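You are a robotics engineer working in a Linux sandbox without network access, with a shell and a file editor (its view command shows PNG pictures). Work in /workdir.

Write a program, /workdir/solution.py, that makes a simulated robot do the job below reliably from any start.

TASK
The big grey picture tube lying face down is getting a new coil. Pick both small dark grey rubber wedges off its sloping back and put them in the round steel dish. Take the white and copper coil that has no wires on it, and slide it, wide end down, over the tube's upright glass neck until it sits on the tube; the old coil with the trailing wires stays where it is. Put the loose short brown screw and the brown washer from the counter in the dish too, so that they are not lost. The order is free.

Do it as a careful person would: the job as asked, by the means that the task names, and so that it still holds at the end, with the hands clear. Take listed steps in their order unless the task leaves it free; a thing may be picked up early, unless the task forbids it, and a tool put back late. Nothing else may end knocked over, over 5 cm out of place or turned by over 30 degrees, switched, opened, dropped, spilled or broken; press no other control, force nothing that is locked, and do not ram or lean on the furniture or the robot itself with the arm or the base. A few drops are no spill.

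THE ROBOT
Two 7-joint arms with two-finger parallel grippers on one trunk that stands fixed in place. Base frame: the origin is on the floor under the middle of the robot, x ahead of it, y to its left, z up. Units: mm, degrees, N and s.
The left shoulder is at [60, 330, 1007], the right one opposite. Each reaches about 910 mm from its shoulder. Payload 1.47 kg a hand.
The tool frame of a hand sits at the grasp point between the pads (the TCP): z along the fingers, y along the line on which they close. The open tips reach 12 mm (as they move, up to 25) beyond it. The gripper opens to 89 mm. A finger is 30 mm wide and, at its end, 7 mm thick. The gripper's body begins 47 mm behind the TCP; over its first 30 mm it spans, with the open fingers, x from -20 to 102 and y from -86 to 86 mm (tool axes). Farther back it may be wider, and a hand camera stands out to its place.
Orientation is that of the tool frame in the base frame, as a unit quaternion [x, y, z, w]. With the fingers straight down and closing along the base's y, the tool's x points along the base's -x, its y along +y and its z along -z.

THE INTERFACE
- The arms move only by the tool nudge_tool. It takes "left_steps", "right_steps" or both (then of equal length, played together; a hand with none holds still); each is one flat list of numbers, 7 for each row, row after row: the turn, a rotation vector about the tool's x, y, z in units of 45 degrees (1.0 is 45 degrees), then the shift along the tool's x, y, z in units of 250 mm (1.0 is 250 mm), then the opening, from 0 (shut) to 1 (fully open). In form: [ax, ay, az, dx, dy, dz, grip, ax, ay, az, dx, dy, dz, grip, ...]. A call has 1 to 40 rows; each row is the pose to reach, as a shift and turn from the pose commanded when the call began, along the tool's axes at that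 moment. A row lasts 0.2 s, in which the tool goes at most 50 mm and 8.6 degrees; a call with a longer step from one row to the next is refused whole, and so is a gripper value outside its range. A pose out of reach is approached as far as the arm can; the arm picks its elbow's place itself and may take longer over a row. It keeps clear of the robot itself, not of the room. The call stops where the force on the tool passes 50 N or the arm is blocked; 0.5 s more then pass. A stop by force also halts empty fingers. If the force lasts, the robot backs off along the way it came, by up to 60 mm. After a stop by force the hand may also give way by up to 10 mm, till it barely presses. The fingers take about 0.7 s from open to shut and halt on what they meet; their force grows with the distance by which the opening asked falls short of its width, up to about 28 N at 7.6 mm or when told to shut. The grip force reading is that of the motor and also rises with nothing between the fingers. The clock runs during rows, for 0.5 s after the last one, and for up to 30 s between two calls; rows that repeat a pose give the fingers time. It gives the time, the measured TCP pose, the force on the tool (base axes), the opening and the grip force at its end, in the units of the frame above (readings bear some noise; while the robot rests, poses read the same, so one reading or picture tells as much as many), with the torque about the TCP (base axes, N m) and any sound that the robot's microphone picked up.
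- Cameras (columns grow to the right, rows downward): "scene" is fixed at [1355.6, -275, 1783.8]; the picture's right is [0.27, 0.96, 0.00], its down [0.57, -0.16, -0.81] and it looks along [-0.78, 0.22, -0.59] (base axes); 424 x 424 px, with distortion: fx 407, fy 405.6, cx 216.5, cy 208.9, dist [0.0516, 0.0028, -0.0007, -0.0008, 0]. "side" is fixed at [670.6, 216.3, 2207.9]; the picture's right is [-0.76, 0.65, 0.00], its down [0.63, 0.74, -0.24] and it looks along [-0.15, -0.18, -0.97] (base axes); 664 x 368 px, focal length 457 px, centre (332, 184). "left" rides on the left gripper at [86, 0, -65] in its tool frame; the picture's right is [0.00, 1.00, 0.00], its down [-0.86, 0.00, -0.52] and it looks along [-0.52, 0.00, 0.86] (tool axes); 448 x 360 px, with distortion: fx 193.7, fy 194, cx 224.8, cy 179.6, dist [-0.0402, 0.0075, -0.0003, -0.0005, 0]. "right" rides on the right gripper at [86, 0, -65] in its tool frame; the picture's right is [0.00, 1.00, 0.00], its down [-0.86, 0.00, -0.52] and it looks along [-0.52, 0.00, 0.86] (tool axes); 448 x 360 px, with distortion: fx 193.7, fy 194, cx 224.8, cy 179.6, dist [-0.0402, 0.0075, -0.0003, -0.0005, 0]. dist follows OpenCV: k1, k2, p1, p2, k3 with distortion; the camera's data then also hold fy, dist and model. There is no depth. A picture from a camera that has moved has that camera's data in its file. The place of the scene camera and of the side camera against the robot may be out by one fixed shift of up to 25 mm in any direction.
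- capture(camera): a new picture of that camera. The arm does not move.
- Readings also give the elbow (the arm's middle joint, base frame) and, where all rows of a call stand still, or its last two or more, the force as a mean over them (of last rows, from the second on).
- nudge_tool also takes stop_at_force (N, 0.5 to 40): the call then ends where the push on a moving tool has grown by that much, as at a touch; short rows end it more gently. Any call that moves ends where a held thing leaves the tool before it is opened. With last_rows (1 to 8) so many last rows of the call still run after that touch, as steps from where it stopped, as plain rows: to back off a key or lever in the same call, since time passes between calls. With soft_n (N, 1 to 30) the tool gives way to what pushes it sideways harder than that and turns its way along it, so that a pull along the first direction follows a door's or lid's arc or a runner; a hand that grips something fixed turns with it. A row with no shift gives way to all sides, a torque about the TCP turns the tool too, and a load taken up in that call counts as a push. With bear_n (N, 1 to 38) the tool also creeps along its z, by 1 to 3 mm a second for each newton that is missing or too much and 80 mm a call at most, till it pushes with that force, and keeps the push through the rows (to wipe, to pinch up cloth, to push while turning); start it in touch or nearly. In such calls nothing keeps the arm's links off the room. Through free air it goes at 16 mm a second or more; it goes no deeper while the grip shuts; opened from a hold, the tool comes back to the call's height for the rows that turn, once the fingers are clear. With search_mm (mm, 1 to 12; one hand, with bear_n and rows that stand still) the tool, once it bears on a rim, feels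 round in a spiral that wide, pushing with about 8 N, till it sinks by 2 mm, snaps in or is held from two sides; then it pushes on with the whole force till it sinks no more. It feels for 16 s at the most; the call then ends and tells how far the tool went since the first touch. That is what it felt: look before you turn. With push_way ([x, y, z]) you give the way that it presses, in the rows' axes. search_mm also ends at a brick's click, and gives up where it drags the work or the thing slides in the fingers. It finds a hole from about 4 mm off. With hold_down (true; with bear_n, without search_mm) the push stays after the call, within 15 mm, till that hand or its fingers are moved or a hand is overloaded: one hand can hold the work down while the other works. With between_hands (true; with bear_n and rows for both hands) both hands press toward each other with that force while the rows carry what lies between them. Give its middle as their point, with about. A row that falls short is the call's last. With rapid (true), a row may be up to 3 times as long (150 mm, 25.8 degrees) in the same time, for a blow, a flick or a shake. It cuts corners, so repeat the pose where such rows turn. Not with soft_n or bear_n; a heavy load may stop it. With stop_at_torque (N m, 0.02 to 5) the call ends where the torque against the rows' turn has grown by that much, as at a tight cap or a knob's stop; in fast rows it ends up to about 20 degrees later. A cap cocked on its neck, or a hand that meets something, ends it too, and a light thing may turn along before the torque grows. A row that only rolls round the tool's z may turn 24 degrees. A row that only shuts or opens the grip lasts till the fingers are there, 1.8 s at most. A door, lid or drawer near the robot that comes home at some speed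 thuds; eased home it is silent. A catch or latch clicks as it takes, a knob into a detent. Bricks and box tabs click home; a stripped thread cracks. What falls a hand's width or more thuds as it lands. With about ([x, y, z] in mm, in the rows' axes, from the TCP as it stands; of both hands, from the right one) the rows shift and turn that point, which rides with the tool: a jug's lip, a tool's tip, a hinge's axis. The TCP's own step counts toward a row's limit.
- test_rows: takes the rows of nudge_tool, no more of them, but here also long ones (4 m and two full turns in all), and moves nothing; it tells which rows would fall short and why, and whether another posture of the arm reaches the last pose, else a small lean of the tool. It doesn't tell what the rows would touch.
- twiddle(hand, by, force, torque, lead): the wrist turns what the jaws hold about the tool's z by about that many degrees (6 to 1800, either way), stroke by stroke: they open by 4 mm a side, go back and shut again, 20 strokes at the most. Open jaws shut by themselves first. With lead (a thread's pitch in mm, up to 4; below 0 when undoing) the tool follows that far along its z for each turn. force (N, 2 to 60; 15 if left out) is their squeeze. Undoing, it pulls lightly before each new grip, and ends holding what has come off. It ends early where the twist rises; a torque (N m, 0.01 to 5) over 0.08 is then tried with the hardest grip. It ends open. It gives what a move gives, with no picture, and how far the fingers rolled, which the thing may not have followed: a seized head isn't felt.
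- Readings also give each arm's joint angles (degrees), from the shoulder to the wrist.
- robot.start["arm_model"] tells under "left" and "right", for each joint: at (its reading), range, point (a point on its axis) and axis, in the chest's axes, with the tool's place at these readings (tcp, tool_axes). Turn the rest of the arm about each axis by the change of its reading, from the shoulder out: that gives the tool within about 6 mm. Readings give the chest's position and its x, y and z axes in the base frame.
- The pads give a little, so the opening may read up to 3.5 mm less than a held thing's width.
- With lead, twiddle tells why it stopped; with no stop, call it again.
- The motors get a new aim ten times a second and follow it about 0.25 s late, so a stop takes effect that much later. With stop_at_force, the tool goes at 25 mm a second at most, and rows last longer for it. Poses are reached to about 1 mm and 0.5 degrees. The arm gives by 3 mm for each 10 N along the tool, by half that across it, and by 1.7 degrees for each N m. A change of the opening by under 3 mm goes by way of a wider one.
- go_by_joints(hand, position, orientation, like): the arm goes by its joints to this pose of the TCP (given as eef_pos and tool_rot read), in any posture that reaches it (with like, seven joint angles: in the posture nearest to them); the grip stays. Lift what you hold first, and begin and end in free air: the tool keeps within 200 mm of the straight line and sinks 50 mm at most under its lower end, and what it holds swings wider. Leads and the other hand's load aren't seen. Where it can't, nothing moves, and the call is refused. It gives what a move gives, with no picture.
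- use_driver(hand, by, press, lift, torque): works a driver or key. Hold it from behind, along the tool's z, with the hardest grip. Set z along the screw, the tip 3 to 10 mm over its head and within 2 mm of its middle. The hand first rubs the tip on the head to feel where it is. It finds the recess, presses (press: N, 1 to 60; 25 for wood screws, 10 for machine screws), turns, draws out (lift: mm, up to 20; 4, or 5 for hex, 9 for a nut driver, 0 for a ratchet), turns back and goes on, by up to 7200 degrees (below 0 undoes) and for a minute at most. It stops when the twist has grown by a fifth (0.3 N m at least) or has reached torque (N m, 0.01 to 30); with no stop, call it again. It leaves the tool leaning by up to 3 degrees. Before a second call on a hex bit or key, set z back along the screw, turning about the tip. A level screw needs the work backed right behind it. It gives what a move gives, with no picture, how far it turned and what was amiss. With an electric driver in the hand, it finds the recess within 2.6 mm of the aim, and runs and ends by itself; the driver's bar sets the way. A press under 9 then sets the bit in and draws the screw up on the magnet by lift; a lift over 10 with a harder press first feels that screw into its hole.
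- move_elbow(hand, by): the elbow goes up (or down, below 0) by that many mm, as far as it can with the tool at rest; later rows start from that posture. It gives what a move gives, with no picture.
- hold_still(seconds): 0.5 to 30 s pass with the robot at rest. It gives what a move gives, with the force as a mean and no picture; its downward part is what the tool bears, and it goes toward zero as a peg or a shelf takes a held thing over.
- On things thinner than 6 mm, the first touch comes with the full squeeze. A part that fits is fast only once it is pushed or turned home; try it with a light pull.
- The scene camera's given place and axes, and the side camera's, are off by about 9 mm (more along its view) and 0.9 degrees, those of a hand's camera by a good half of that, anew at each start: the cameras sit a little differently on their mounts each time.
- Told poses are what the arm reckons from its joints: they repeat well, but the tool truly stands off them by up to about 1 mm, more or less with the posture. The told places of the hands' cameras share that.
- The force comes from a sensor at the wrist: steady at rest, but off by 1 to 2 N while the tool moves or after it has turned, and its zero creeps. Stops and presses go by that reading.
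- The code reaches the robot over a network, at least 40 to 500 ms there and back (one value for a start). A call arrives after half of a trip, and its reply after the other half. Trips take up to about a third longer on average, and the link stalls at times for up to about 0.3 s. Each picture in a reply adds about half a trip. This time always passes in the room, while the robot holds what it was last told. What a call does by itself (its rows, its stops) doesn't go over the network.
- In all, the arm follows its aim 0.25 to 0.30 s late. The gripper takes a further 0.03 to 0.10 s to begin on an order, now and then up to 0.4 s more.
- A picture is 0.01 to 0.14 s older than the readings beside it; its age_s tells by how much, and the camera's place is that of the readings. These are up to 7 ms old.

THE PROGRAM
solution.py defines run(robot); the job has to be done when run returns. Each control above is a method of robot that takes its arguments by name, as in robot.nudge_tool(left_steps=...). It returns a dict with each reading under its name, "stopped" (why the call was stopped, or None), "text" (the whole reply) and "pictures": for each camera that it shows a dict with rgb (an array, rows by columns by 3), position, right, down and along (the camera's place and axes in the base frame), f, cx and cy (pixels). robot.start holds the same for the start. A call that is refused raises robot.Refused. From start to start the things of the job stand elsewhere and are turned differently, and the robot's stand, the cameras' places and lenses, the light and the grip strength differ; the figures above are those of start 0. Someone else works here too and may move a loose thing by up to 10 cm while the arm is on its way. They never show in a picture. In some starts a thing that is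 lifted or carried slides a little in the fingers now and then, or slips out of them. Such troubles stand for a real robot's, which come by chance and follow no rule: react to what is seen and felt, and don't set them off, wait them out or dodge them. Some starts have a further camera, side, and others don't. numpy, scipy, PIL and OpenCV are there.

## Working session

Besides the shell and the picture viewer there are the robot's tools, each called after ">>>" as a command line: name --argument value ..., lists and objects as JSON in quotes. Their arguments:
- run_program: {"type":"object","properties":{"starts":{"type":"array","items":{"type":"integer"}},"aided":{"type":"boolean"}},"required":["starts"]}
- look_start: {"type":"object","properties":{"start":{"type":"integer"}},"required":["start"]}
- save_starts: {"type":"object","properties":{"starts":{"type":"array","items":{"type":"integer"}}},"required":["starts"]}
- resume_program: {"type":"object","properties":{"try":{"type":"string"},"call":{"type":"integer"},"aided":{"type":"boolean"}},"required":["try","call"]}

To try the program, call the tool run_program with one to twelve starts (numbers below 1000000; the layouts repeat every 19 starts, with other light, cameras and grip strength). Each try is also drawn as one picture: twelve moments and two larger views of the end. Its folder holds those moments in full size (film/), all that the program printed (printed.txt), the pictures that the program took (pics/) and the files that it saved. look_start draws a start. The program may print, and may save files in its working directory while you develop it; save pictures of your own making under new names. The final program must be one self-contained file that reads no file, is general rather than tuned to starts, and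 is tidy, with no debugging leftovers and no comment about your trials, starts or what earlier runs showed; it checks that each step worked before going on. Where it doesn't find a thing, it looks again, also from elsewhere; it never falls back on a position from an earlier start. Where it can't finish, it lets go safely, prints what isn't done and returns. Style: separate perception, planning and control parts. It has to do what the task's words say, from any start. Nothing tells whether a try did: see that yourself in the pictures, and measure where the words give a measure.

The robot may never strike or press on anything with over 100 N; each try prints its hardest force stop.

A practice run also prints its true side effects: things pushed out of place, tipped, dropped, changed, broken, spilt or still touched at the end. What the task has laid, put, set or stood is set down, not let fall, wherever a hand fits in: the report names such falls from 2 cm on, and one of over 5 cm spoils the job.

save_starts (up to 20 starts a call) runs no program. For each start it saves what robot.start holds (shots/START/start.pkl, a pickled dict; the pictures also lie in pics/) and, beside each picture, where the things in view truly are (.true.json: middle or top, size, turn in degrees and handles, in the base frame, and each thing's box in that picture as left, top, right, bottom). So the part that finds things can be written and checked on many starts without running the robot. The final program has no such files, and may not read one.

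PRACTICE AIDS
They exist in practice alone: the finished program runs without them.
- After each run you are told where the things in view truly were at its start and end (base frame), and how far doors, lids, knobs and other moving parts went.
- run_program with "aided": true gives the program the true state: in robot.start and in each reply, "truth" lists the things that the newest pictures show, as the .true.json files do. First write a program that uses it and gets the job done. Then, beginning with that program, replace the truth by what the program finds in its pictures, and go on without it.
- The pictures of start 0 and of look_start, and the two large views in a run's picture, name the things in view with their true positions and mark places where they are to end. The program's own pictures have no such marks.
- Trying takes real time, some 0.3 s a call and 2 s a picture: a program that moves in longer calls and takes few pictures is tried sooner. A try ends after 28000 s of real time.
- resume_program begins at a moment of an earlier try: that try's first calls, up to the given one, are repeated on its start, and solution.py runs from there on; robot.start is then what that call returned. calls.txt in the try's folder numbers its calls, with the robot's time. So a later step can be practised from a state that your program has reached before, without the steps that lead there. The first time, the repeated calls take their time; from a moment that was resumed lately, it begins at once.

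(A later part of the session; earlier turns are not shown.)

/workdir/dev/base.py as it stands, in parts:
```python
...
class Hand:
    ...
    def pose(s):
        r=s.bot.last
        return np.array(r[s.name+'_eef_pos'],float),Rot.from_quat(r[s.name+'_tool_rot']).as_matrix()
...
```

View /workdir/pics/b.png

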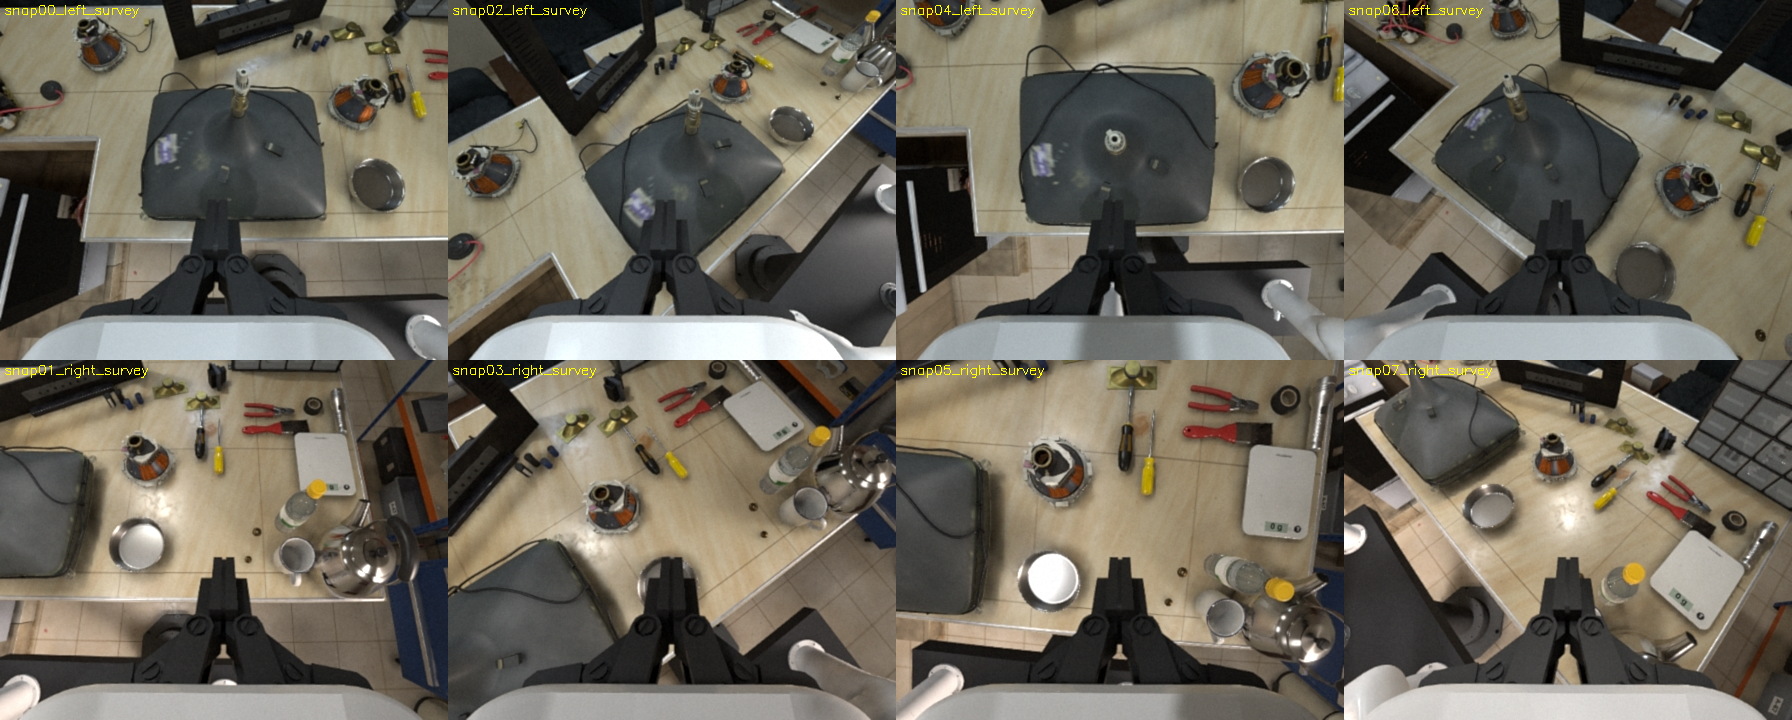

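```bash
cd /workdir; mkdir -p src; cat > src/a_head.py <<'E'
"""Fit the spare deflection coil on a picture tube and clear the small parts into the dish.

The file has four parts: geometry, perception (what stands where, from the hand cameras),
planning (which hand, which grasp, which way) and control (moves, checks and retries).
Lengths are in mm, forces in N and angles in degrees, in the robot's base frame.
"""
import itertools
from dataclasses import dataclass, field

import cv2
import numpy as np
from scipy import ndimage, optimize
from scipy.spatial.transform import Rotation

HANDS = ("left", "right")
UP = np.array([0.0, 0.0, 1.0])
FULL_OPENING = 89.0

# Sizes of the things of the job; heights count from the thing's own foot.
DISH_RADIUS, DISH_RIM, DISH_FLOOR, DISH_ROOM = 74.0, 42.0, 14.0, 56.0
COIL_RADIUS, COIL_BOARD, COIL_TOP = 73.0, 87.5, 109.5
COLLAR_INNER, COLLAR_OUTER = 16.0, 19.0
WEDGE_LENGTH, WEDGE_WIDTH, WEDGE_HEIGHT = 42.0, 19.0, 13.0
SCREW_WIDTH, WASHER_WIDTH = 21.0, 26.0
NECK_RADIUS, NECK_HEIGHT = 15.0, 332.0
SEATED_DEPTH = 67.0  # of the collar's top under the neck's tip, once the coil sits on the tube


# ======================================================================================
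# Geometry
# ======================================================================================

def unit(v):
    v = np.asarray(v, float)
    return v / np.linalg.norm(v, axis=-1, keepdims=True)


def turn(rotvec):
    return cv2.Rodrigues(np.asarray(rotvec, float))[0]


def turn_between(a, b):
    """Rotation vector, in the axes of a, that takes orientation a to b."""
    return Rotation.from_matrix(a.T @ b).as_rotvec()


def heading(azimuth):
    return np.array([np.cos(np.radians(azimuth)), np.sin(np.radians(azimuth)), 0.0])


def azimuth_of(v):
    return float(np.degrees(np.arctan2(v[1], v[0])))


def wrapped(angle, period=360.0):
    return (angle + period / 2) % period - period / 2


def at_height(point, z):
    return np.array([point[0], point[1], z], float)


def apart(a, b):
    """Horizontal distance."""
    return float(np.hypot(a[0] - b[0], a[1] - b[1]))


def tool_axes(azimuth, tilt):
    """Fingers lean by tilt from straight down toward azimuth, close level, camera on top."""
    ahead, lean = heading(azimuth), np.radians(tilt)
    z = np.sin(lean) * ahead - np.cos(lean) * UP
    x = np.cos(lean) * ahead + np.sin(lean) * UP
    return np.column_stack([x, np.cross(z, x), z])


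def tip_reach(opening):
    """How far the finger tips stand beyond the TCP; they swing on 55 mm links."""
    swing = 35.5 - (FULL_OPENING - opening) / 2
    return float(np.sqrt(55.0 ** 2 - swing ** 2) - 30.0)


def tip_drop(opening, tilt):
    """How far the lowest corner of the fingers lies under the TCP."""
    lean = np.radians(tilt)
    return tip_reach(opening) * np.cos(lean) + 15.0 * abs(np.sin(lean))


@dataclass
class Pose:
    p: np.ndarray
    R: np.ndarray

    def shifted(self, by):
        return Pose(self.p + by, self.R)

    def toward(self, other, share):
        return Pose(self.p + share * (other.p - self.p),
                    self.R @ turn(share * turn_between(self.R, other.R)))

    def gap(self, other):
        """Distance and angle to another pose."""
        return (float(np.linalg.norm(other.p - self.p)),
                float(np.degrees(np.linalg.norm(turn_between(self.R, other.R)))))


class Grid:
    """A level raster: rows run along the base's x, columns along its y."""

    def __init__(self, low, high, cell):
        self.low, self.cell = np.asarray(low, float)[:2], cell
        self.shape = tuple(np.ceil((np.asarray(high)[:2] - self.low) / cell).astype(int) + 1)
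        self.xy = self.low + cell * np.stack(np.indices(self.shape), -1)

    @classmethod
    def around(cls, point, reach, cell):
        return cls(np.asarray(point)[:2] - reach, np.asarray(point)[:2] + reach, cell)

    def points(self, z):
        return np.dstack([self.xy, np.broadcast_to(z, self.shape)])

    def place(self, index):
        return self.low + self.cell * np.asarray(index, float)

    def index(self, point):
        index = np.round((np.asarray(point)[:2] - self.low) / self.cell).astype(int)
        return tuple(np.clip(index, 0, np.array(self.shape) - 1))

    def distance_from(self, point):
        return np.linalg.norm(self.xy - np.asarray(point)[:2], axis=-1)
E
cat > src/b_view.py <<'E'


# ======================================================================================
# Perception
# ======================================================================================

CAMERA_AT = np.array([86.0, 0.0, -65.0])  # in the tool frame
CAMERA_AXES = np.array([[0.0, 1.0, 0.0], [-0.856, 0.0, -0.517], [-0.517, 0.0, 0.856]]).T


class View:
    """A hand camera's picture, with the camera's place corrected for how it is mounted."""

    def __init__(self, hand, picture, opening, mount=np.zeros(6)):
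        self.hand, self.opening = hand, opening
        self.rgb = np.ascontiguousarray(picture["rgb"])
        self.focal = np.array([picture["f"], picture.get("fy", picture["f"])])
        self.centre = np.array([picture["cx"], picture["cy"]])
        self.dist = np.asarray(picture.get("dist", np.zeros(5)), float)
        axes = np.column_stack([picture[k] for k in ("right", "down", "along")])
        self.told = Pose(np.asarray(picture["position"], float),
                         Rotation.from_matrix(axes).as_matrix())
        self.set_mount(mount)

    def set_mount(self, mount):
        self.p = self.told.p + self.told.R @ mount[:3]
        self.R = self.told.R @ turn(mount[3:])
        self.clear = self._past_the_hand(margin=2.5 if np.any(mount) else 7.0)

    def project(self, points):
        local = (np.asarray(points, float) - self.p) @ self.R
        flat = np.clip(local[..., :2] / np.maximum(local[..., 2:], 1.0), -2.0, 2.0)
        x, y = flat[..., 0], flat[..., 1]
        k1, k2, p1, p2, k3 = self.dist
        r2 = x * x + y * y
        radial = 1 + r2 * (k1 + r2 * (k2 + r2 * k3))
        bent = np.stack([x * radial + 2 * p1 * x * y + p2 * (r2 + 2 * x * x),
                         y * radial + 2 * p2 * x * y + p1 * (r2 + 2 * y * y)], -1)
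        return np.where(local[..., 2:] > 1.0, bent * self.focal + self.centre, -1e3)

    def local_rays(self, pixels):
        flat = (np.asarray(pixels, float).reshape(-1, 1, 2) - self.centre) / self.focal
        flat = cv2.undistortPoints(flat, np.eye(3), self.dist)[:, 0]
        return unit(np.column_stack([flat, np.ones(len(flat))]))

    def sample(self, points, image=None):
        """The colours seen at a raster of points, and which of them are in view."""
        uv = self.project(points).astype(np.float32)
        image = self.rgb.astype(np.float32) if image is None else image
        values = cv2.remap(image, uv[..., 0], uv[..., 1], cv2.INTER_CUBIC,
                           borderMode=cv2.BORDER_REPLICATE)
        return values, cv2.remap(self.clear, uv[..., 0], uv[..., 1], cv2.INTER_NEAREST) > 0

    def slide_to(self, point, z):
        """The point at height z that lies on the same line of sight."""
        return self.p + (point - self.p) * (z - self.p[2]) / (point[2] - self.p[2])

    def _past_the_hand(self, margin):
        """Mask of the pixels that the fingers, their links and the gripper's body leave free."""
        half, tip = self.opening / 2, tip_reach(self.opening)
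        parts = [[(x, y, z) for x in (-22, 22) for y in (-52, 52) for z in (-50, -68)]]
        for side in (-1, 1):
            parts.append([(x, side * (half + y), tip + z) for x in (-15, 15)
                          for y, z in ((0, 0), (7, 0), (0, -42), (13, -42))])
            parts.append([(x, side * y, z) for x in (-15, 15) for y, z in
                          ((half + 3, tip - 38), (half + 32, tip - 50), (12, -62), (58, -68))])
        to_base = self.told.R @ CAMERA_AXES.T
        mask = np.ones(self.rgb.shape[:2], np.uint8)
        for corners in parts:
            pixels = self.project((np.array(corners) - CAMERA_AT) @ to_base.T + self.told.p)
            cv2.fillConvexPoly(mask, cv2.convexHull(np.round(pixels).astype(np.int32)), 0)
        mask[[0, -1]], mask[:, [0, -1]] = 0, 0
        return (ndimage.distance_transform_edt(mask) > 2 * margin - 3).astype(np.uint8)


def match_features(views):
    """Lines of sight (in camera axes) to the same features, for each pair of views."""
    sift, matcher = cv2.SIFT_create(contrastThreshold=0.015), cv2.BFMatcher()
    features = []
    for view in views:
        keys, descriptors = sift.detectAndCompute(cv2.cvtColor(view.rgb, cv2.COLOR_RGB2GRAY),
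                                                  view.clear)
        pixels = np.array([key.pt for key in keys]).reshape(-1, 2) - 0.25
        features.append((view.local_rays(pixels), descriptors) if len(keys) > 2 else None)
    pairs = []
    for i, j in itertools.combinations(range(len(views)), 2):
        if features[i] is None or features[j] is None:
            continue
        nearest = matcher.knnMatch(features[i][1], features[j][1], k=2)
        good = [(a.queryIdx, a.trainIdx) for a, b in nearest if a.distance < 0.78 * b.distance]
        if good:
            a, b = np.array(good).T
            pairs.append((i, j, features[i][0][a], features[j][0][b]))
    return pairs


def cross_rays(p, a, q, b):
    """Where rays a from p and b from q pass each other: points, miss (pixels), and validity."""
    normal = np.cross(a, b)
    sine = np.maximum(np.linalg.norm(normal, axis=1), 1e-6)
    s = np.einsum("ij,ij->i", np.cross(q - p, b), normal) / sine ** 2
    t = np.einsum("ij,ij->i", np.cross(q - p, a), normal) / sine ** 2
    base = unit(q - p)
    spread = np.hypot(np.linalg.norm(np.cross(base, a), axis=1),
                      np.linalg.norm(np.cross(base, b), axis=1))
    miss = 200.0 * (normal @ base) / spread
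    valid = (s > 80) & (t > 80) & (s < 1500) & (sine > 0.12)
    return (p + s[:, None] * a + q + t[:, None] * b) / 2, miss, valid


def calibrate(views):
    """Find how each camera sits on its hand, so that lines of sight to the same feature meet.

    Corrects the views; returns the mounts and the features' places.
    """
    pairs = match_features(views)

    def crossings(x):
        mounts = dict(zip(HANDS, x.reshape(2, 6) * [1, 1, 1, 0.002, 0.002, 0.002]))
        at = [v.told.p + v.told.R @ mounts[v.hand][:3] for v in views]
        axes = [v.told.R @ turn(mounts[v.hand][3:]) for v in views]
        parts = [cross_rays(at[i], a @ axes[i].T, at[j], b @ axes[j].T) for i, j, a, b in pairs]
        return mounts, *(np.concatenate(column) for column in zip(*parts))

    x = np.zeros(12)
    for gate in (8.0, 2.5, 1.2):
        _, _, miss, valid = crossings(x)
        use = valid & (np.abs(miss) < gate)
        x = optimize.least_squares(lambda x: np.r_[crossings(x)[2][use], 0.1 * x], x,
                                   loss="soft_l1", f_scale=gate / 4).x
    mounts, points, miss, valid = crossings(x)
    for view in views:
        view.set_mount(mounts[view.hand])
    return mounts, points[valid & (np.abs(miss) < 0.8)]
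E
cat > dev/ld.py <<'E'
import pickle,glob,json,os,sys,numpy as np
src=''.join(open(f).read() for f in sorted(glob.glob('/workdir/src/[a-z]_*.py')))
exec(compile(src,'solution_src','exec'))
def truth(s):
    th={}
    for f in glob.glob(f'/workdir/shots/{s%19}/pics/*.true.json'):
        for t in json.load(open(f))['things']: th[(t['name'],tuple(t['centre']))]=t
    T={}
    for (n,c),t in sorted(th.items()): T.setdefault(n,[]).append(t)
    T['neck']=np.array(T['picture tube'][0]['centre'])+[-27,4,166]
    return T
def loadview(f,mounts=None):
    d=pickle.load(open(f,'rb')); h='left' if '_left' in os.path.basename(f) else 'right'
    return View(h,d['pic'],d['rd'][h+'_opening'],mounts[h] if mounts else np.zeros(6))
def survey(run):
    V=[loadview(f) for f in sorted(glob.glob(run+'/*survey.pkl'))]
    c=run+'/cal.cache'
    if os.path.exists(c) and not os.environ.get('RECAL'):
        m,P=pickle.load(open(c,'rb'))
        for v in V: v.set_mount(m[v.hand])
    else:
        m,P=calibrate(V); pickle.dump((m,P),open(c,'wb'))
    return V,m,P
def sn(run): return int(run.split('start')[-1])
RUNS=sorted(glob.glob('/workdir/runs/009_*'),key=sn)
def tile(ims,nc,out='/workdir/pics/a.png'):
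    ims=[np.clip(i,0,255).astype(np.uint8) for i in ims]; ims=[np.dstack([i]*3) if i.ndim==2 else i for i in ims]
    H=max(i.shape[0] for i in ims)+2;W=max(i.shape[1] for i in ims)+2
    M=np.zeros(((len(ims)+nc-1)//nc*H,nc*W,3),np.uint8)
    for k,i in enumerate(ims): M[k//nc*H:k//nc*H+i.shape[0],k%nc*W:k%nc*W+i.shape[1]]=i
    cv2.imwrite(out,M[...,::-1])
E
cat > dev/t3.py <<'E'
exec(open('/workdir/dev/ld.py').read())
import time
ims=[]
for run in RUNS:
    t=time.time(); V,m,P=survey(run); T=truth(sn(run))
    z=P[:,2]; h,e=np.histogram(z,np.arange(800,1100,2.)); h=ndimage.gaussian_filter1d(h.astype(float),1)
    print(sn(run),len(P),[ (m[h_][:3].round(1).tolist(),np.degrees(m[h_][3:]).round(2).tolist()) for h_ in HANDS],'z',e[h.argmax()]+1,round(time.time()-t,1))
    g=Grid.around(T['neck'],20,0.4); w=Grid.around(T['tube washer'][0]['centre'],20,0.4)
    row=[]
    for v in V:
        im,ok=v.sample(g.points(1232) if v.hand=='left' else w.points(902))
        im[50,::3]=im[::3,50]=(255,0,0); row.append(im)
    ims+=row
tile(ims,16)
v=V[0]; tile([x.rgb*(0.5+0.5*x.clear[...,None]) for x in V[:2]],2,'pics/b.png')
E
python3 dev/t3.py
```

```text
1 726 [([4.2, 3.1, -12.8], [-0.18, 0.09, -0.11]), ([1.5, 5.5, -2.0], [0.04, -0.3, -0.14])] z 903.0 1.4
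2 713 [([-2.3, -5.9, 6.0], [-0.0, -0.04, -0.47]), ([-1.0, -3.9, 4.3], [-0.04, -0.13, -0.15])] z 901.0 1.2
3 662 [([-5.1, -5.7, 5.4], [0.06, -0.2, 0.41]), ([-1.5, -2.4, 6.8], [-0.2, 0.23, 0.58])] z 899.0 1.3
5 543 [([0.7, 3.8, -3.7], [-0.45, -0.21, -0.32]), ([0.3, 3.3, -5.7], [-0.59, -0.31, 0.36])] z 901.0 1.2
7 552 [([0.0, 2.9, 4.4], [0.47, 0.42, -0.47]), ([2.4, 3.1, 3.6], [-0.44, 0.13, -0.2])] z 901.0 1.3
8 619 [([1.1, 1.5, 8.5], [0.04, 0.36, 0.18]), ([-0.5, 3.0, 2.1], [0.12, 0.06, -0.29])] z 899.0 1.3
11 517 [([1.9, 7.1, -4.6], [0.14, 0.23, 0.03]), ([0.8, 0.2, -11.2], [0.1, 0.78, -0.41])] z 903.0 1.3
12 509 [([2.7, -2.8, -0.3], [0.04, 0.25, 0.27]), ([4.9, 1.3, 1.0], [0.03, -0.65, -0.12])] z 901.0 1.2
14 656 [([4.6, 7.5, -2.6], [0.28, 0.27, 0.08]), ([1.2, -0.6, -1.4], [0.29, 0.11, 0.23])] z 903.0 1.2
17 637 [([0.2, 7.4, -10.6], [-0.23, 0.25, -0.34]), ([-1.1, 3.0, 7.6], [0.15, 0.04, 0.26])] z 901.0 1.4
```

View /workdir/pics/a.png

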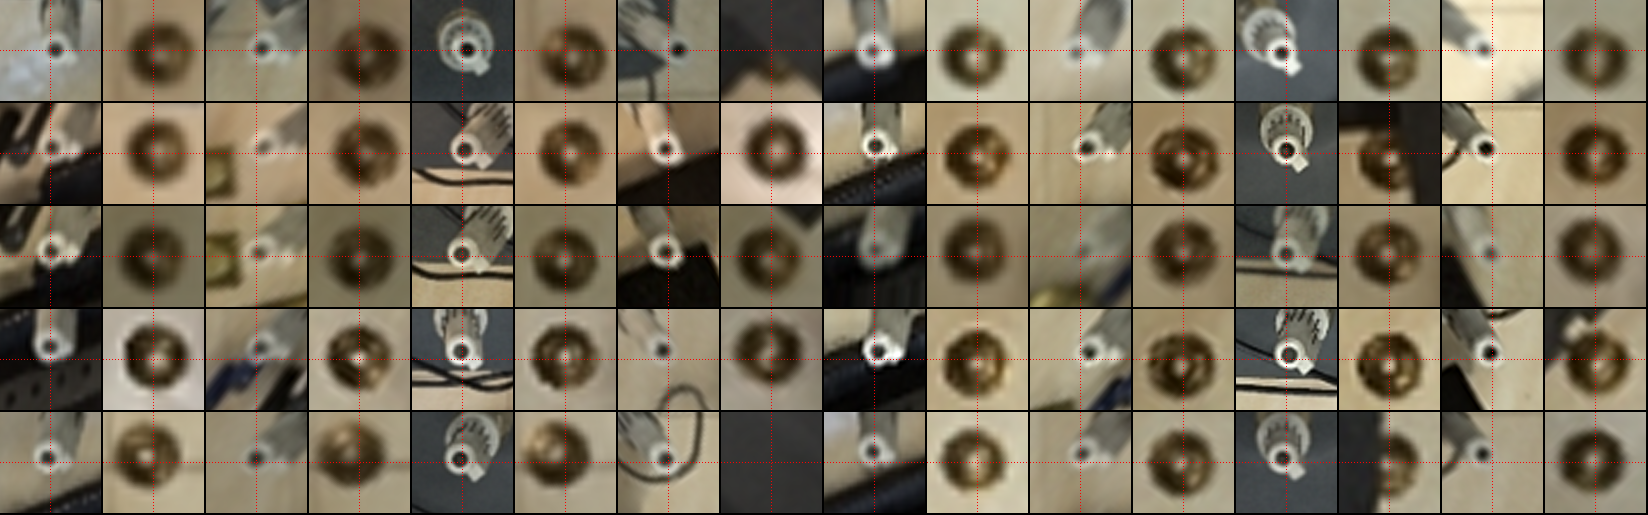

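View /workdir/pics/b.png

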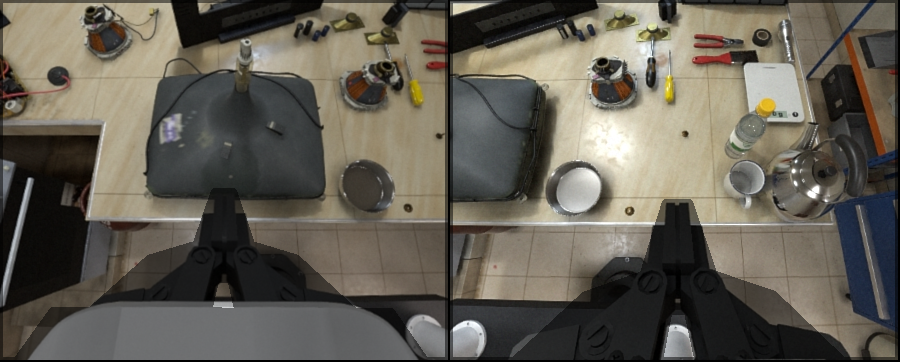

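```bash
cd /workdir && ls -la . src dev runs && cat src/a_head.py src/b_view.py
```

```text
.:
total 44
drwxr-xr-x  8 agent agent 4096 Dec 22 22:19 .
drwxr-xr-x 22 root  root  4096 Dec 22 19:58 ..
drwxr-xr-x  2 agent agent 4096 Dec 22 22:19 dev
drwxr-xr-x  2 agent agent 4096 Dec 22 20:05 pics
drwxr-xr-x 19 agent agent 4096 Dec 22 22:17 runs
drwxr-xr-x 21 agent agent 4096 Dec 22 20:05 shots
-rw-r--r--  1 agent agent 7017 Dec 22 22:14 solution.py
drwxr-xr-x  2 agent agent 4096 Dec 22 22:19 src
drwxr-xr-x  3 agent agent 4096 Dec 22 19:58 start0

dev:
total 68
drwxr-xr-x 2 agent agent 4096 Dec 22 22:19 .
drwxr-xr-x 8 agent agent 4096 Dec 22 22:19 ..
-rw-r--r-- 1 agent agent 5783 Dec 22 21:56 base.py
-rw-r--r-- 1 agent agent  940 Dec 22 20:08 e1.py
-rw-r--r-- 1 agent agent 1401 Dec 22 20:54 e2.py
-rw-r--r-- 1 agent agent 2161 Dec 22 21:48 e3.py
-rw-r--r-- 1 agent agent 3046 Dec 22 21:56 e4.py
-rw-r--r-- 1 agent agent 1234 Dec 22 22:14 e5.py
-rw-r--r-- 1 agent agent 1540 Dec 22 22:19 ld.py
-rw-r--r-- 1 agent agent  127 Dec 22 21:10 log.sh
-rw-r--r-- 1 agent agent  868 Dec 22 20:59 show.py
-rw-r--r-- 1 agent agent  833 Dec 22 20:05 summ.py
-rw-r--r-- 1 agent agent  687 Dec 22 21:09 t1.py
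-rw-r--r-- 1 agent agent 1238 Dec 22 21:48 t2.py
-rw-r--r-- 1 agent agent  748 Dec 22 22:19 t3.py
-rw-r--r-- 1 agent agent  583 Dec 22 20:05 up.py

runs:
total 76
drwxr-xr-x 19 agent agent 4096 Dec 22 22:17 .
drwxr-xr-x  8 agent agent 4096 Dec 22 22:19 ..
drwxr-xr-x  4 agent agent 4096 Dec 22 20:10 002_start0
drwxr-xr-x  4 agent agent 4096 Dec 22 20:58 003_start0
drwxr-xr-x  4 agent agent 4096 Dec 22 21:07 004_start15
drwxr-xr-x  4 agent agent 4096 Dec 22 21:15 005_start15
drwxr-xr-x  4 agent agent 4096 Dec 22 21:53 006_start15
drwxr-xr-x  4 agent agent 4096 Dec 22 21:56 007_start15
drwxr-xr-x  4 agent agent 4096 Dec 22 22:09 008_start15
drwxr-xr-x  4 agent agent 4096 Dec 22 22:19 009_start1
drwxr-xr-x  4 agent agent 4096 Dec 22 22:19 009_start11
drwxr-xr-x  4 agent agent 4096 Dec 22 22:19 009_start12
drwxr-xr-x  4 agent agent 4096 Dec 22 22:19 009_start14
drwxr-xr-x  4 agent agent 4096 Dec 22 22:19 009_start17
drwxr-xr-x  4 agent agent 4096 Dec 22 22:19 009_start2
drwxr-xr-x  4 agent agent 4096 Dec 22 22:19 009_start3
drwxr-xr-x  4 agent agent 4096 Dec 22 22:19 009_start5
drwxr-xr-x  4 agent agent 4096 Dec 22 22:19 009_start7
drwxr-xr-x  4 agent agent 4096 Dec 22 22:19 009_start8

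src:
total 24
drwxr-xr-x 2 agent agent 4096 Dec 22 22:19 .
drwxr-xr-x 8 agent agent 4096 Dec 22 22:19 ..
-rw-r--r-- 1 agent agent 4293 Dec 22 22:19 a_head.py
-rw-r--r-- 1 agent agent 6711 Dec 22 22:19 b_view.py
"""Fit the spare deflection coil on a picture tube and clear the small parts into the dish.

The file has four parts: geometry, perception (what stands where, from the hand cameras),
planning (which hand, which grasp, which way) and control (moves, checks and retries).
Lengths are in mm, forces in N and angles in degrees, in the robot's base frame.
"""
import itertools
from dataclasses import dataclass, field

import cv2
import numpy as np
from scipy import ndimage, optimize
from scipy.spatial.transform import Rotation

HANDS = ("left", "right")
UP = np.array([0.0, 0.0, 1.0])
FULL_OPENING = 89.0

# Sizes of the things of the job; heights count from the thing's own foot.
DISH_RADIUS, DISH_RIM, DISH_FLOOR, DISH_ROOM = 74.0, 42.0, 14.0, 56.0
COIL_RADIUS, COIL_BOARD, COIL_TOP = 73.0, 87.5, 109.5
COLLAR_INNER, COLLAR_OUTER = 16.0, 19.0
WEDGE_LENGTH, WEDGE_WIDTH, WEDGE_HEIGHT = 42.0, 19.0, 13.0
SCREW_WIDTH, WASHER_WIDTH = 21.0, 26.0
NECK_RADIUS, NECK_HEIGHT = 15.0, 332.0
SEATED_DEPTH = 67.0  # of the collar's top under the neck's tip, once the coil sits on the tube


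# ======================================================================================
# Geometry
# ======================================================================================

def unit(v):
    v = np.asarray(v, float)
    return v / np.linalg.norm(v, axis=-1, keepdims=True)


def turn(rotvec):
    return cv2.Rodrigues(np.asarray(rotvec, float))[0]


def turn_between(a, b):
    """Rotation vector, in the axes of a, that takes orientation a to b."""
    return Rotation.from_matrix(a.T @ b).as_rotvec()


def heading(azimuth):
    return np.array([np.cos(np.radians(azimuth)), np.sin(np.radians(azimuth)), 0.0])


def azimuth_of(v):
    return float(np.degrees(np.arctan2(v[1], v[0])))


def wrapped(angle, period=360.0):
    return (angle + period / 2) % period - period / 2


def at_height(point, z):
    return np.array([point[0], point[1], z], float)


def apart(a, b):
    """Horizontal distance."""
    return float(np.hypot(a[0] - b[0], a[1] - b[1]))


def tool_axes(azimuth, tilt):
    """Fingers lean by tilt from straight down toward azimuth, close level, camera on top."""
    ahead, lean = heading(azimuth), np.radians(tilt)
    z = np.sin(lean) * ahead - np.cos(lean) * UP
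    x = np.cos(lean) * ahead + np.sin(lean) * UP
    return np.column_stack([x, np.cross(z, x), z])


def tip_reach(opening):
    """How far the finger tips stand beyond the TCP; they swing on 55 mm links."""
    swing = 35.5 - (FULL_OPENING - opening) / 2
    return float(np.sqrt(55.0 ** 2 - swing ** 2) - 30.0)


def tip_drop(opening, tilt):
    """How far the lowest corner of the fingers lies under the TCP."""
    lean = np.radians(tilt)
    return tip_reach(opening) * np.cos(lean) + 15.0 * abs(np.sin(lean))


@dataclass
class Pose:
    p: np.ndarray
    R: np.ndarray

    def shifted(self, by):
        return Pose(self.p + by, self.R)

    def toward(self, other, share):
        return Pose(self.p + share * (other.p - self.p),
                    self.R @ turn(share * turn_between(self.R, other.R)))

    def gap(self, other):
        """Distance and angle to another pose."""
        return (float(np.linalg.norm(other.p - self.p)),
                float(np.degrees(np.linalg.norm(turn_between(self.R, other.R)))))


class Grid:
    """A level raster: rows run along the base's x, columns along its y."""

    def __init__(self, low, high, cell):
        self.low, self.cell = np.asarray(low, float)[:2], cell
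        self.shape = tuple(np.ceil((np.asarray(high)[:2] - self.low) / cell).astype(int) + 1)
        self.xy = self.low + cell * np.stack(np.indices(self.shape), -1)

    @classmethod
    def around(cls, point, reach, cell):
        return cls(np.asarray(point)[:2] - reach, np.asarray(point)[:2] + reach, cell)

    def points(self, z):
        return np.dstack([self.xy, np.broadcast_to(z, self.shape)])

    def place(self, index):
        return self.low + self.cell * np.asarray(index, float)

    def index(self, point):
        index = np.round((np.asarray(point)[:2] - self.low) / self.cell).astype(int)
        return tuple(np.clip(index, 0, np.array(self.shape) - 1))

    def distance_from(self, point):
        return np.linalg.norm(self.xy - np.asarray(point)[:2], axis=-1)


# ======================================================================================
# Perception
# ======================================================================================

CAMERA_AT = np.array([86.0, 0.0, -65.0])  # in the tool frame
CAMERA_AXES = np.array([[0.0, 1.0, 0.0], [-0.856, 0.0, -0.517], [-0.517, 0.0, 0.856]]).T


class View:
    """A hand camera's picture, with the camera's place corrected for how it is mounted."""

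    def __init__(self, hand, picture, opening, mount=np.zeros(6)):
        self.hand, self.opening = hand, opening
        self.rgb = np.ascontiguousarray(picture["rgb"])
        self.focal = np.array([picture["f"], picture.get("fy", picture["f"])])
        self.centre = np.array([picture["cx"], picture["cy"]])
        self.dist = np.asarray(picture.get("dist", np.zeros(5)), float)
        axes = np.column_stack([picture[k] for k in ("right", "down", "along")])
        self.told = Pose(np.asarray(picture["position"], float),
                         Rotation.from_matrix(axes).as_matrix())
        self.set_mount(mount)

    def set_mount(self, mount):
        self.p = self.told.p + self.told.R @ mount[:3]
        self.R = self.told.R @ turn(mount[3:])
        self.clear = self._past_the_hand(margin=2.5 if np.any(mount) else 7.0)

    def project(self, points):
        local = (np.asarray(points, float) - self.p) @ self.R
        flat = np.clip(local[..., :2] / np.maximum(local[..., 2:], 1.0), -2.0, 2.0)
        x, y = flat[..., 0], flat[..., 1]
        k1, k2, p1, p2, k3 = self.dist
        r2 = x * x + y * y
        radial = 1 + r2 * (k1 + r2 * (k2 + r2 * k3))
        bent = np.stack([x * radial + 2 * p1 * x * y + p2 * (r2 + 2 * x * x),
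                         y * radial + 2 * p2 * x * y + p1 * (r2 + 2 * y * y)], -1)
        return np.where(local[..., 2:] > 1.0, bent * self.focal + self.centre, -1e3)

    def local_rays(self, pixels):
        flat = (np.asarray(pixels, float).reshape(-1, 1, 2) - self.centre) / self.focal
        flat = cv2.undistortPoints(flat, np.eye(3), self.dist)[:, 0]
        return unit(np.column_stack([flat, np.ones(len(flat))]))

    def sample(self, points, image=None):
        """The colours seen at a raster of points, and which of them are in view."""
        uv = self.project(points).astype(np.float32)
        image = self.rgb.astype(np.float32) if image is None else image
        values = cv2.remap(image, uv[..., 0], uv[..., 1], cv2.INTER_CUBIC,
                           borderMode=cv2.BORDER_REPLICATE)
        return values, cv2.remap(self.clear, uv[..., 0], uv[..., 1], cv2.INTER_NEAREST) > 0

    def slide_to(self, point, z):
        """The point at height z that lies on the same line of sight."""
        return self.p + (point - self.p) * (z - self.p[2]) / (point[2] - self.p[2])

    def _past_the_hand(self, margin):
        """Mask of the pixels that the fingers, their links and the gripper's body leave free."""
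        half, tip = self.opening / 2, tip_reach(self.opening)
        parts = [[(x, y, z) for x in (-22, 22) for y in (-52, 52) for z in (-50, -68)]]
        for side in (-1, 1):
            parts.append([(x, side * (half + y), tip + z) for x in (-15, 15)
                          for y, z in ((0, 0), (7, 0), (0, -42), (13, -42))])
            parts.append([(x, side * y, z) for x in (-15, 15) for y, z in
                          ((half + 3, tip - 38), (half + 32, tip - 50), (12, -62), (58, -68))])
        to_base = self.told.R @ CAMERA_AXES.T
        mask = np.ones(self.rgb.shape[:2], np.uint8)
        for corners in parts:
            pixels = self.project((np.array(corners) - CAMERA_AT) @ to_base.T + self.told.p)
            cv2.fillConvexPoly(mask, cv2.convexHull(np.round(pixels).astype(np.int32)), 0)
        mask[[0, -1]], mask[:, [0, -1]] = 0, 0
        return (ndimage.distance_transform_edt(mask) > 2 * margin - 3).astype(np.uint8)


def match_features(views):
    """Lines of sight (in camera axes) to the same features, for each pair of views."""
    sift, matcher = cv2.SIFT_create(contrastThreshold=0.015), cv2.BFMatcher()
    features = []
    for view in views:
        keys, descriptors = sift.detectAndCompute(cv2.cvtColor(view.rgb, cv2.COLOR_RGB2GRAY),
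                                                  view.clear)
        pixels = np.array([key.pt for key in keys]).reshape(-1, 2) - 0.25
        features.append((view.local_rays(pixels), descriptors) if len(keys) > 2 else None)
    pairs = []
    for i, j in itertools.combinations(range(len(views)), 2):
        if features[i] is None or features[j] is None:
            continue
        nearest = matcher.knnMatch(features[i][1], features[j][1], k=2)
        good = [(a.queryIdx, a.trainIdx) for a, b in nearest if a.distance < 0.78 * b.distance]
        if good:
            a, b = np.array(good).T
            pairs.append((i, j, features[i][0][a], features[j][0][b]))
    return pairs


def cross_rays(p, a, q, b):
    """Where rays a from p and b from q pass each other: points, miss (pixels), and validity."""
    normal = np.cross(a, b)
    sine = np.maximum(np.linalg.norm(normal, axis=1), 1e-6)
    s = np.einsum("ij,ij->i", np.cross(q - p, b), normal) / sine ** 2
    t = np.einsum("ij,ij->i", np.cross(q - p, a), normal) / sine ** 2
    base = unit(q - p)
    spread = np.hypot(np.linalg.norm(np.cross(base, a), axis=1),
                      np.linalg.norm(np.cross(base, b), axis=1))
    miss = 200.0 * (normal @ base) / spread
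    valid = (s > 80) & (t > 80) & (s < 1500) & (sine > 0.12)
    return (p + s[:, None] * a + q + t[:, None] * b) / 2, miss, valid


def calibrate(views):
    """Find how each camera sits on its hand, so that lines of sight to the same feature meet.

    Corrects the views; returns the mounts and the features' places.
    """
    pairs = match_features(views)

    def crossings(x):
        mounts = dict(zip(HANDS, x.reshape(2, 6) * [1, 1, 1, 0.002, 0.002, 0.002]))
        at = [v.told.p + v.told.R @ mounts[v.hand][:3] for v in views]
        axes = [v.told.R @ turn(mounts[v.hand][3:]) for v in views]
        parts = [cross_rays(at[i], a @ axes[i].T, at[j], b @ axes[j].T) for i, j, a, b in pairs]
        return mounts, *(np.concatenate(column) for column in zip(*parts))

    x = np.zeros(12)
    for gate in (8.0, 2.5, 1.2):
        _, _, miss, valid = crossings(x)
        use = valid & (np.abs(miss) < gate)
        x = optimize.least_squares(lambda x: np.r_[crossings(x)[2][use], 0.1 * x], x,
                                   loss="soft_l1", f_scale=gate / 4).x
    mounts, points, miss, valid = crossings(x)
    for view in views:
        view.set_mount(mounts[view.hand])
    return mounts, points[valid & (np.abs(miss) < 0.8)]
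```

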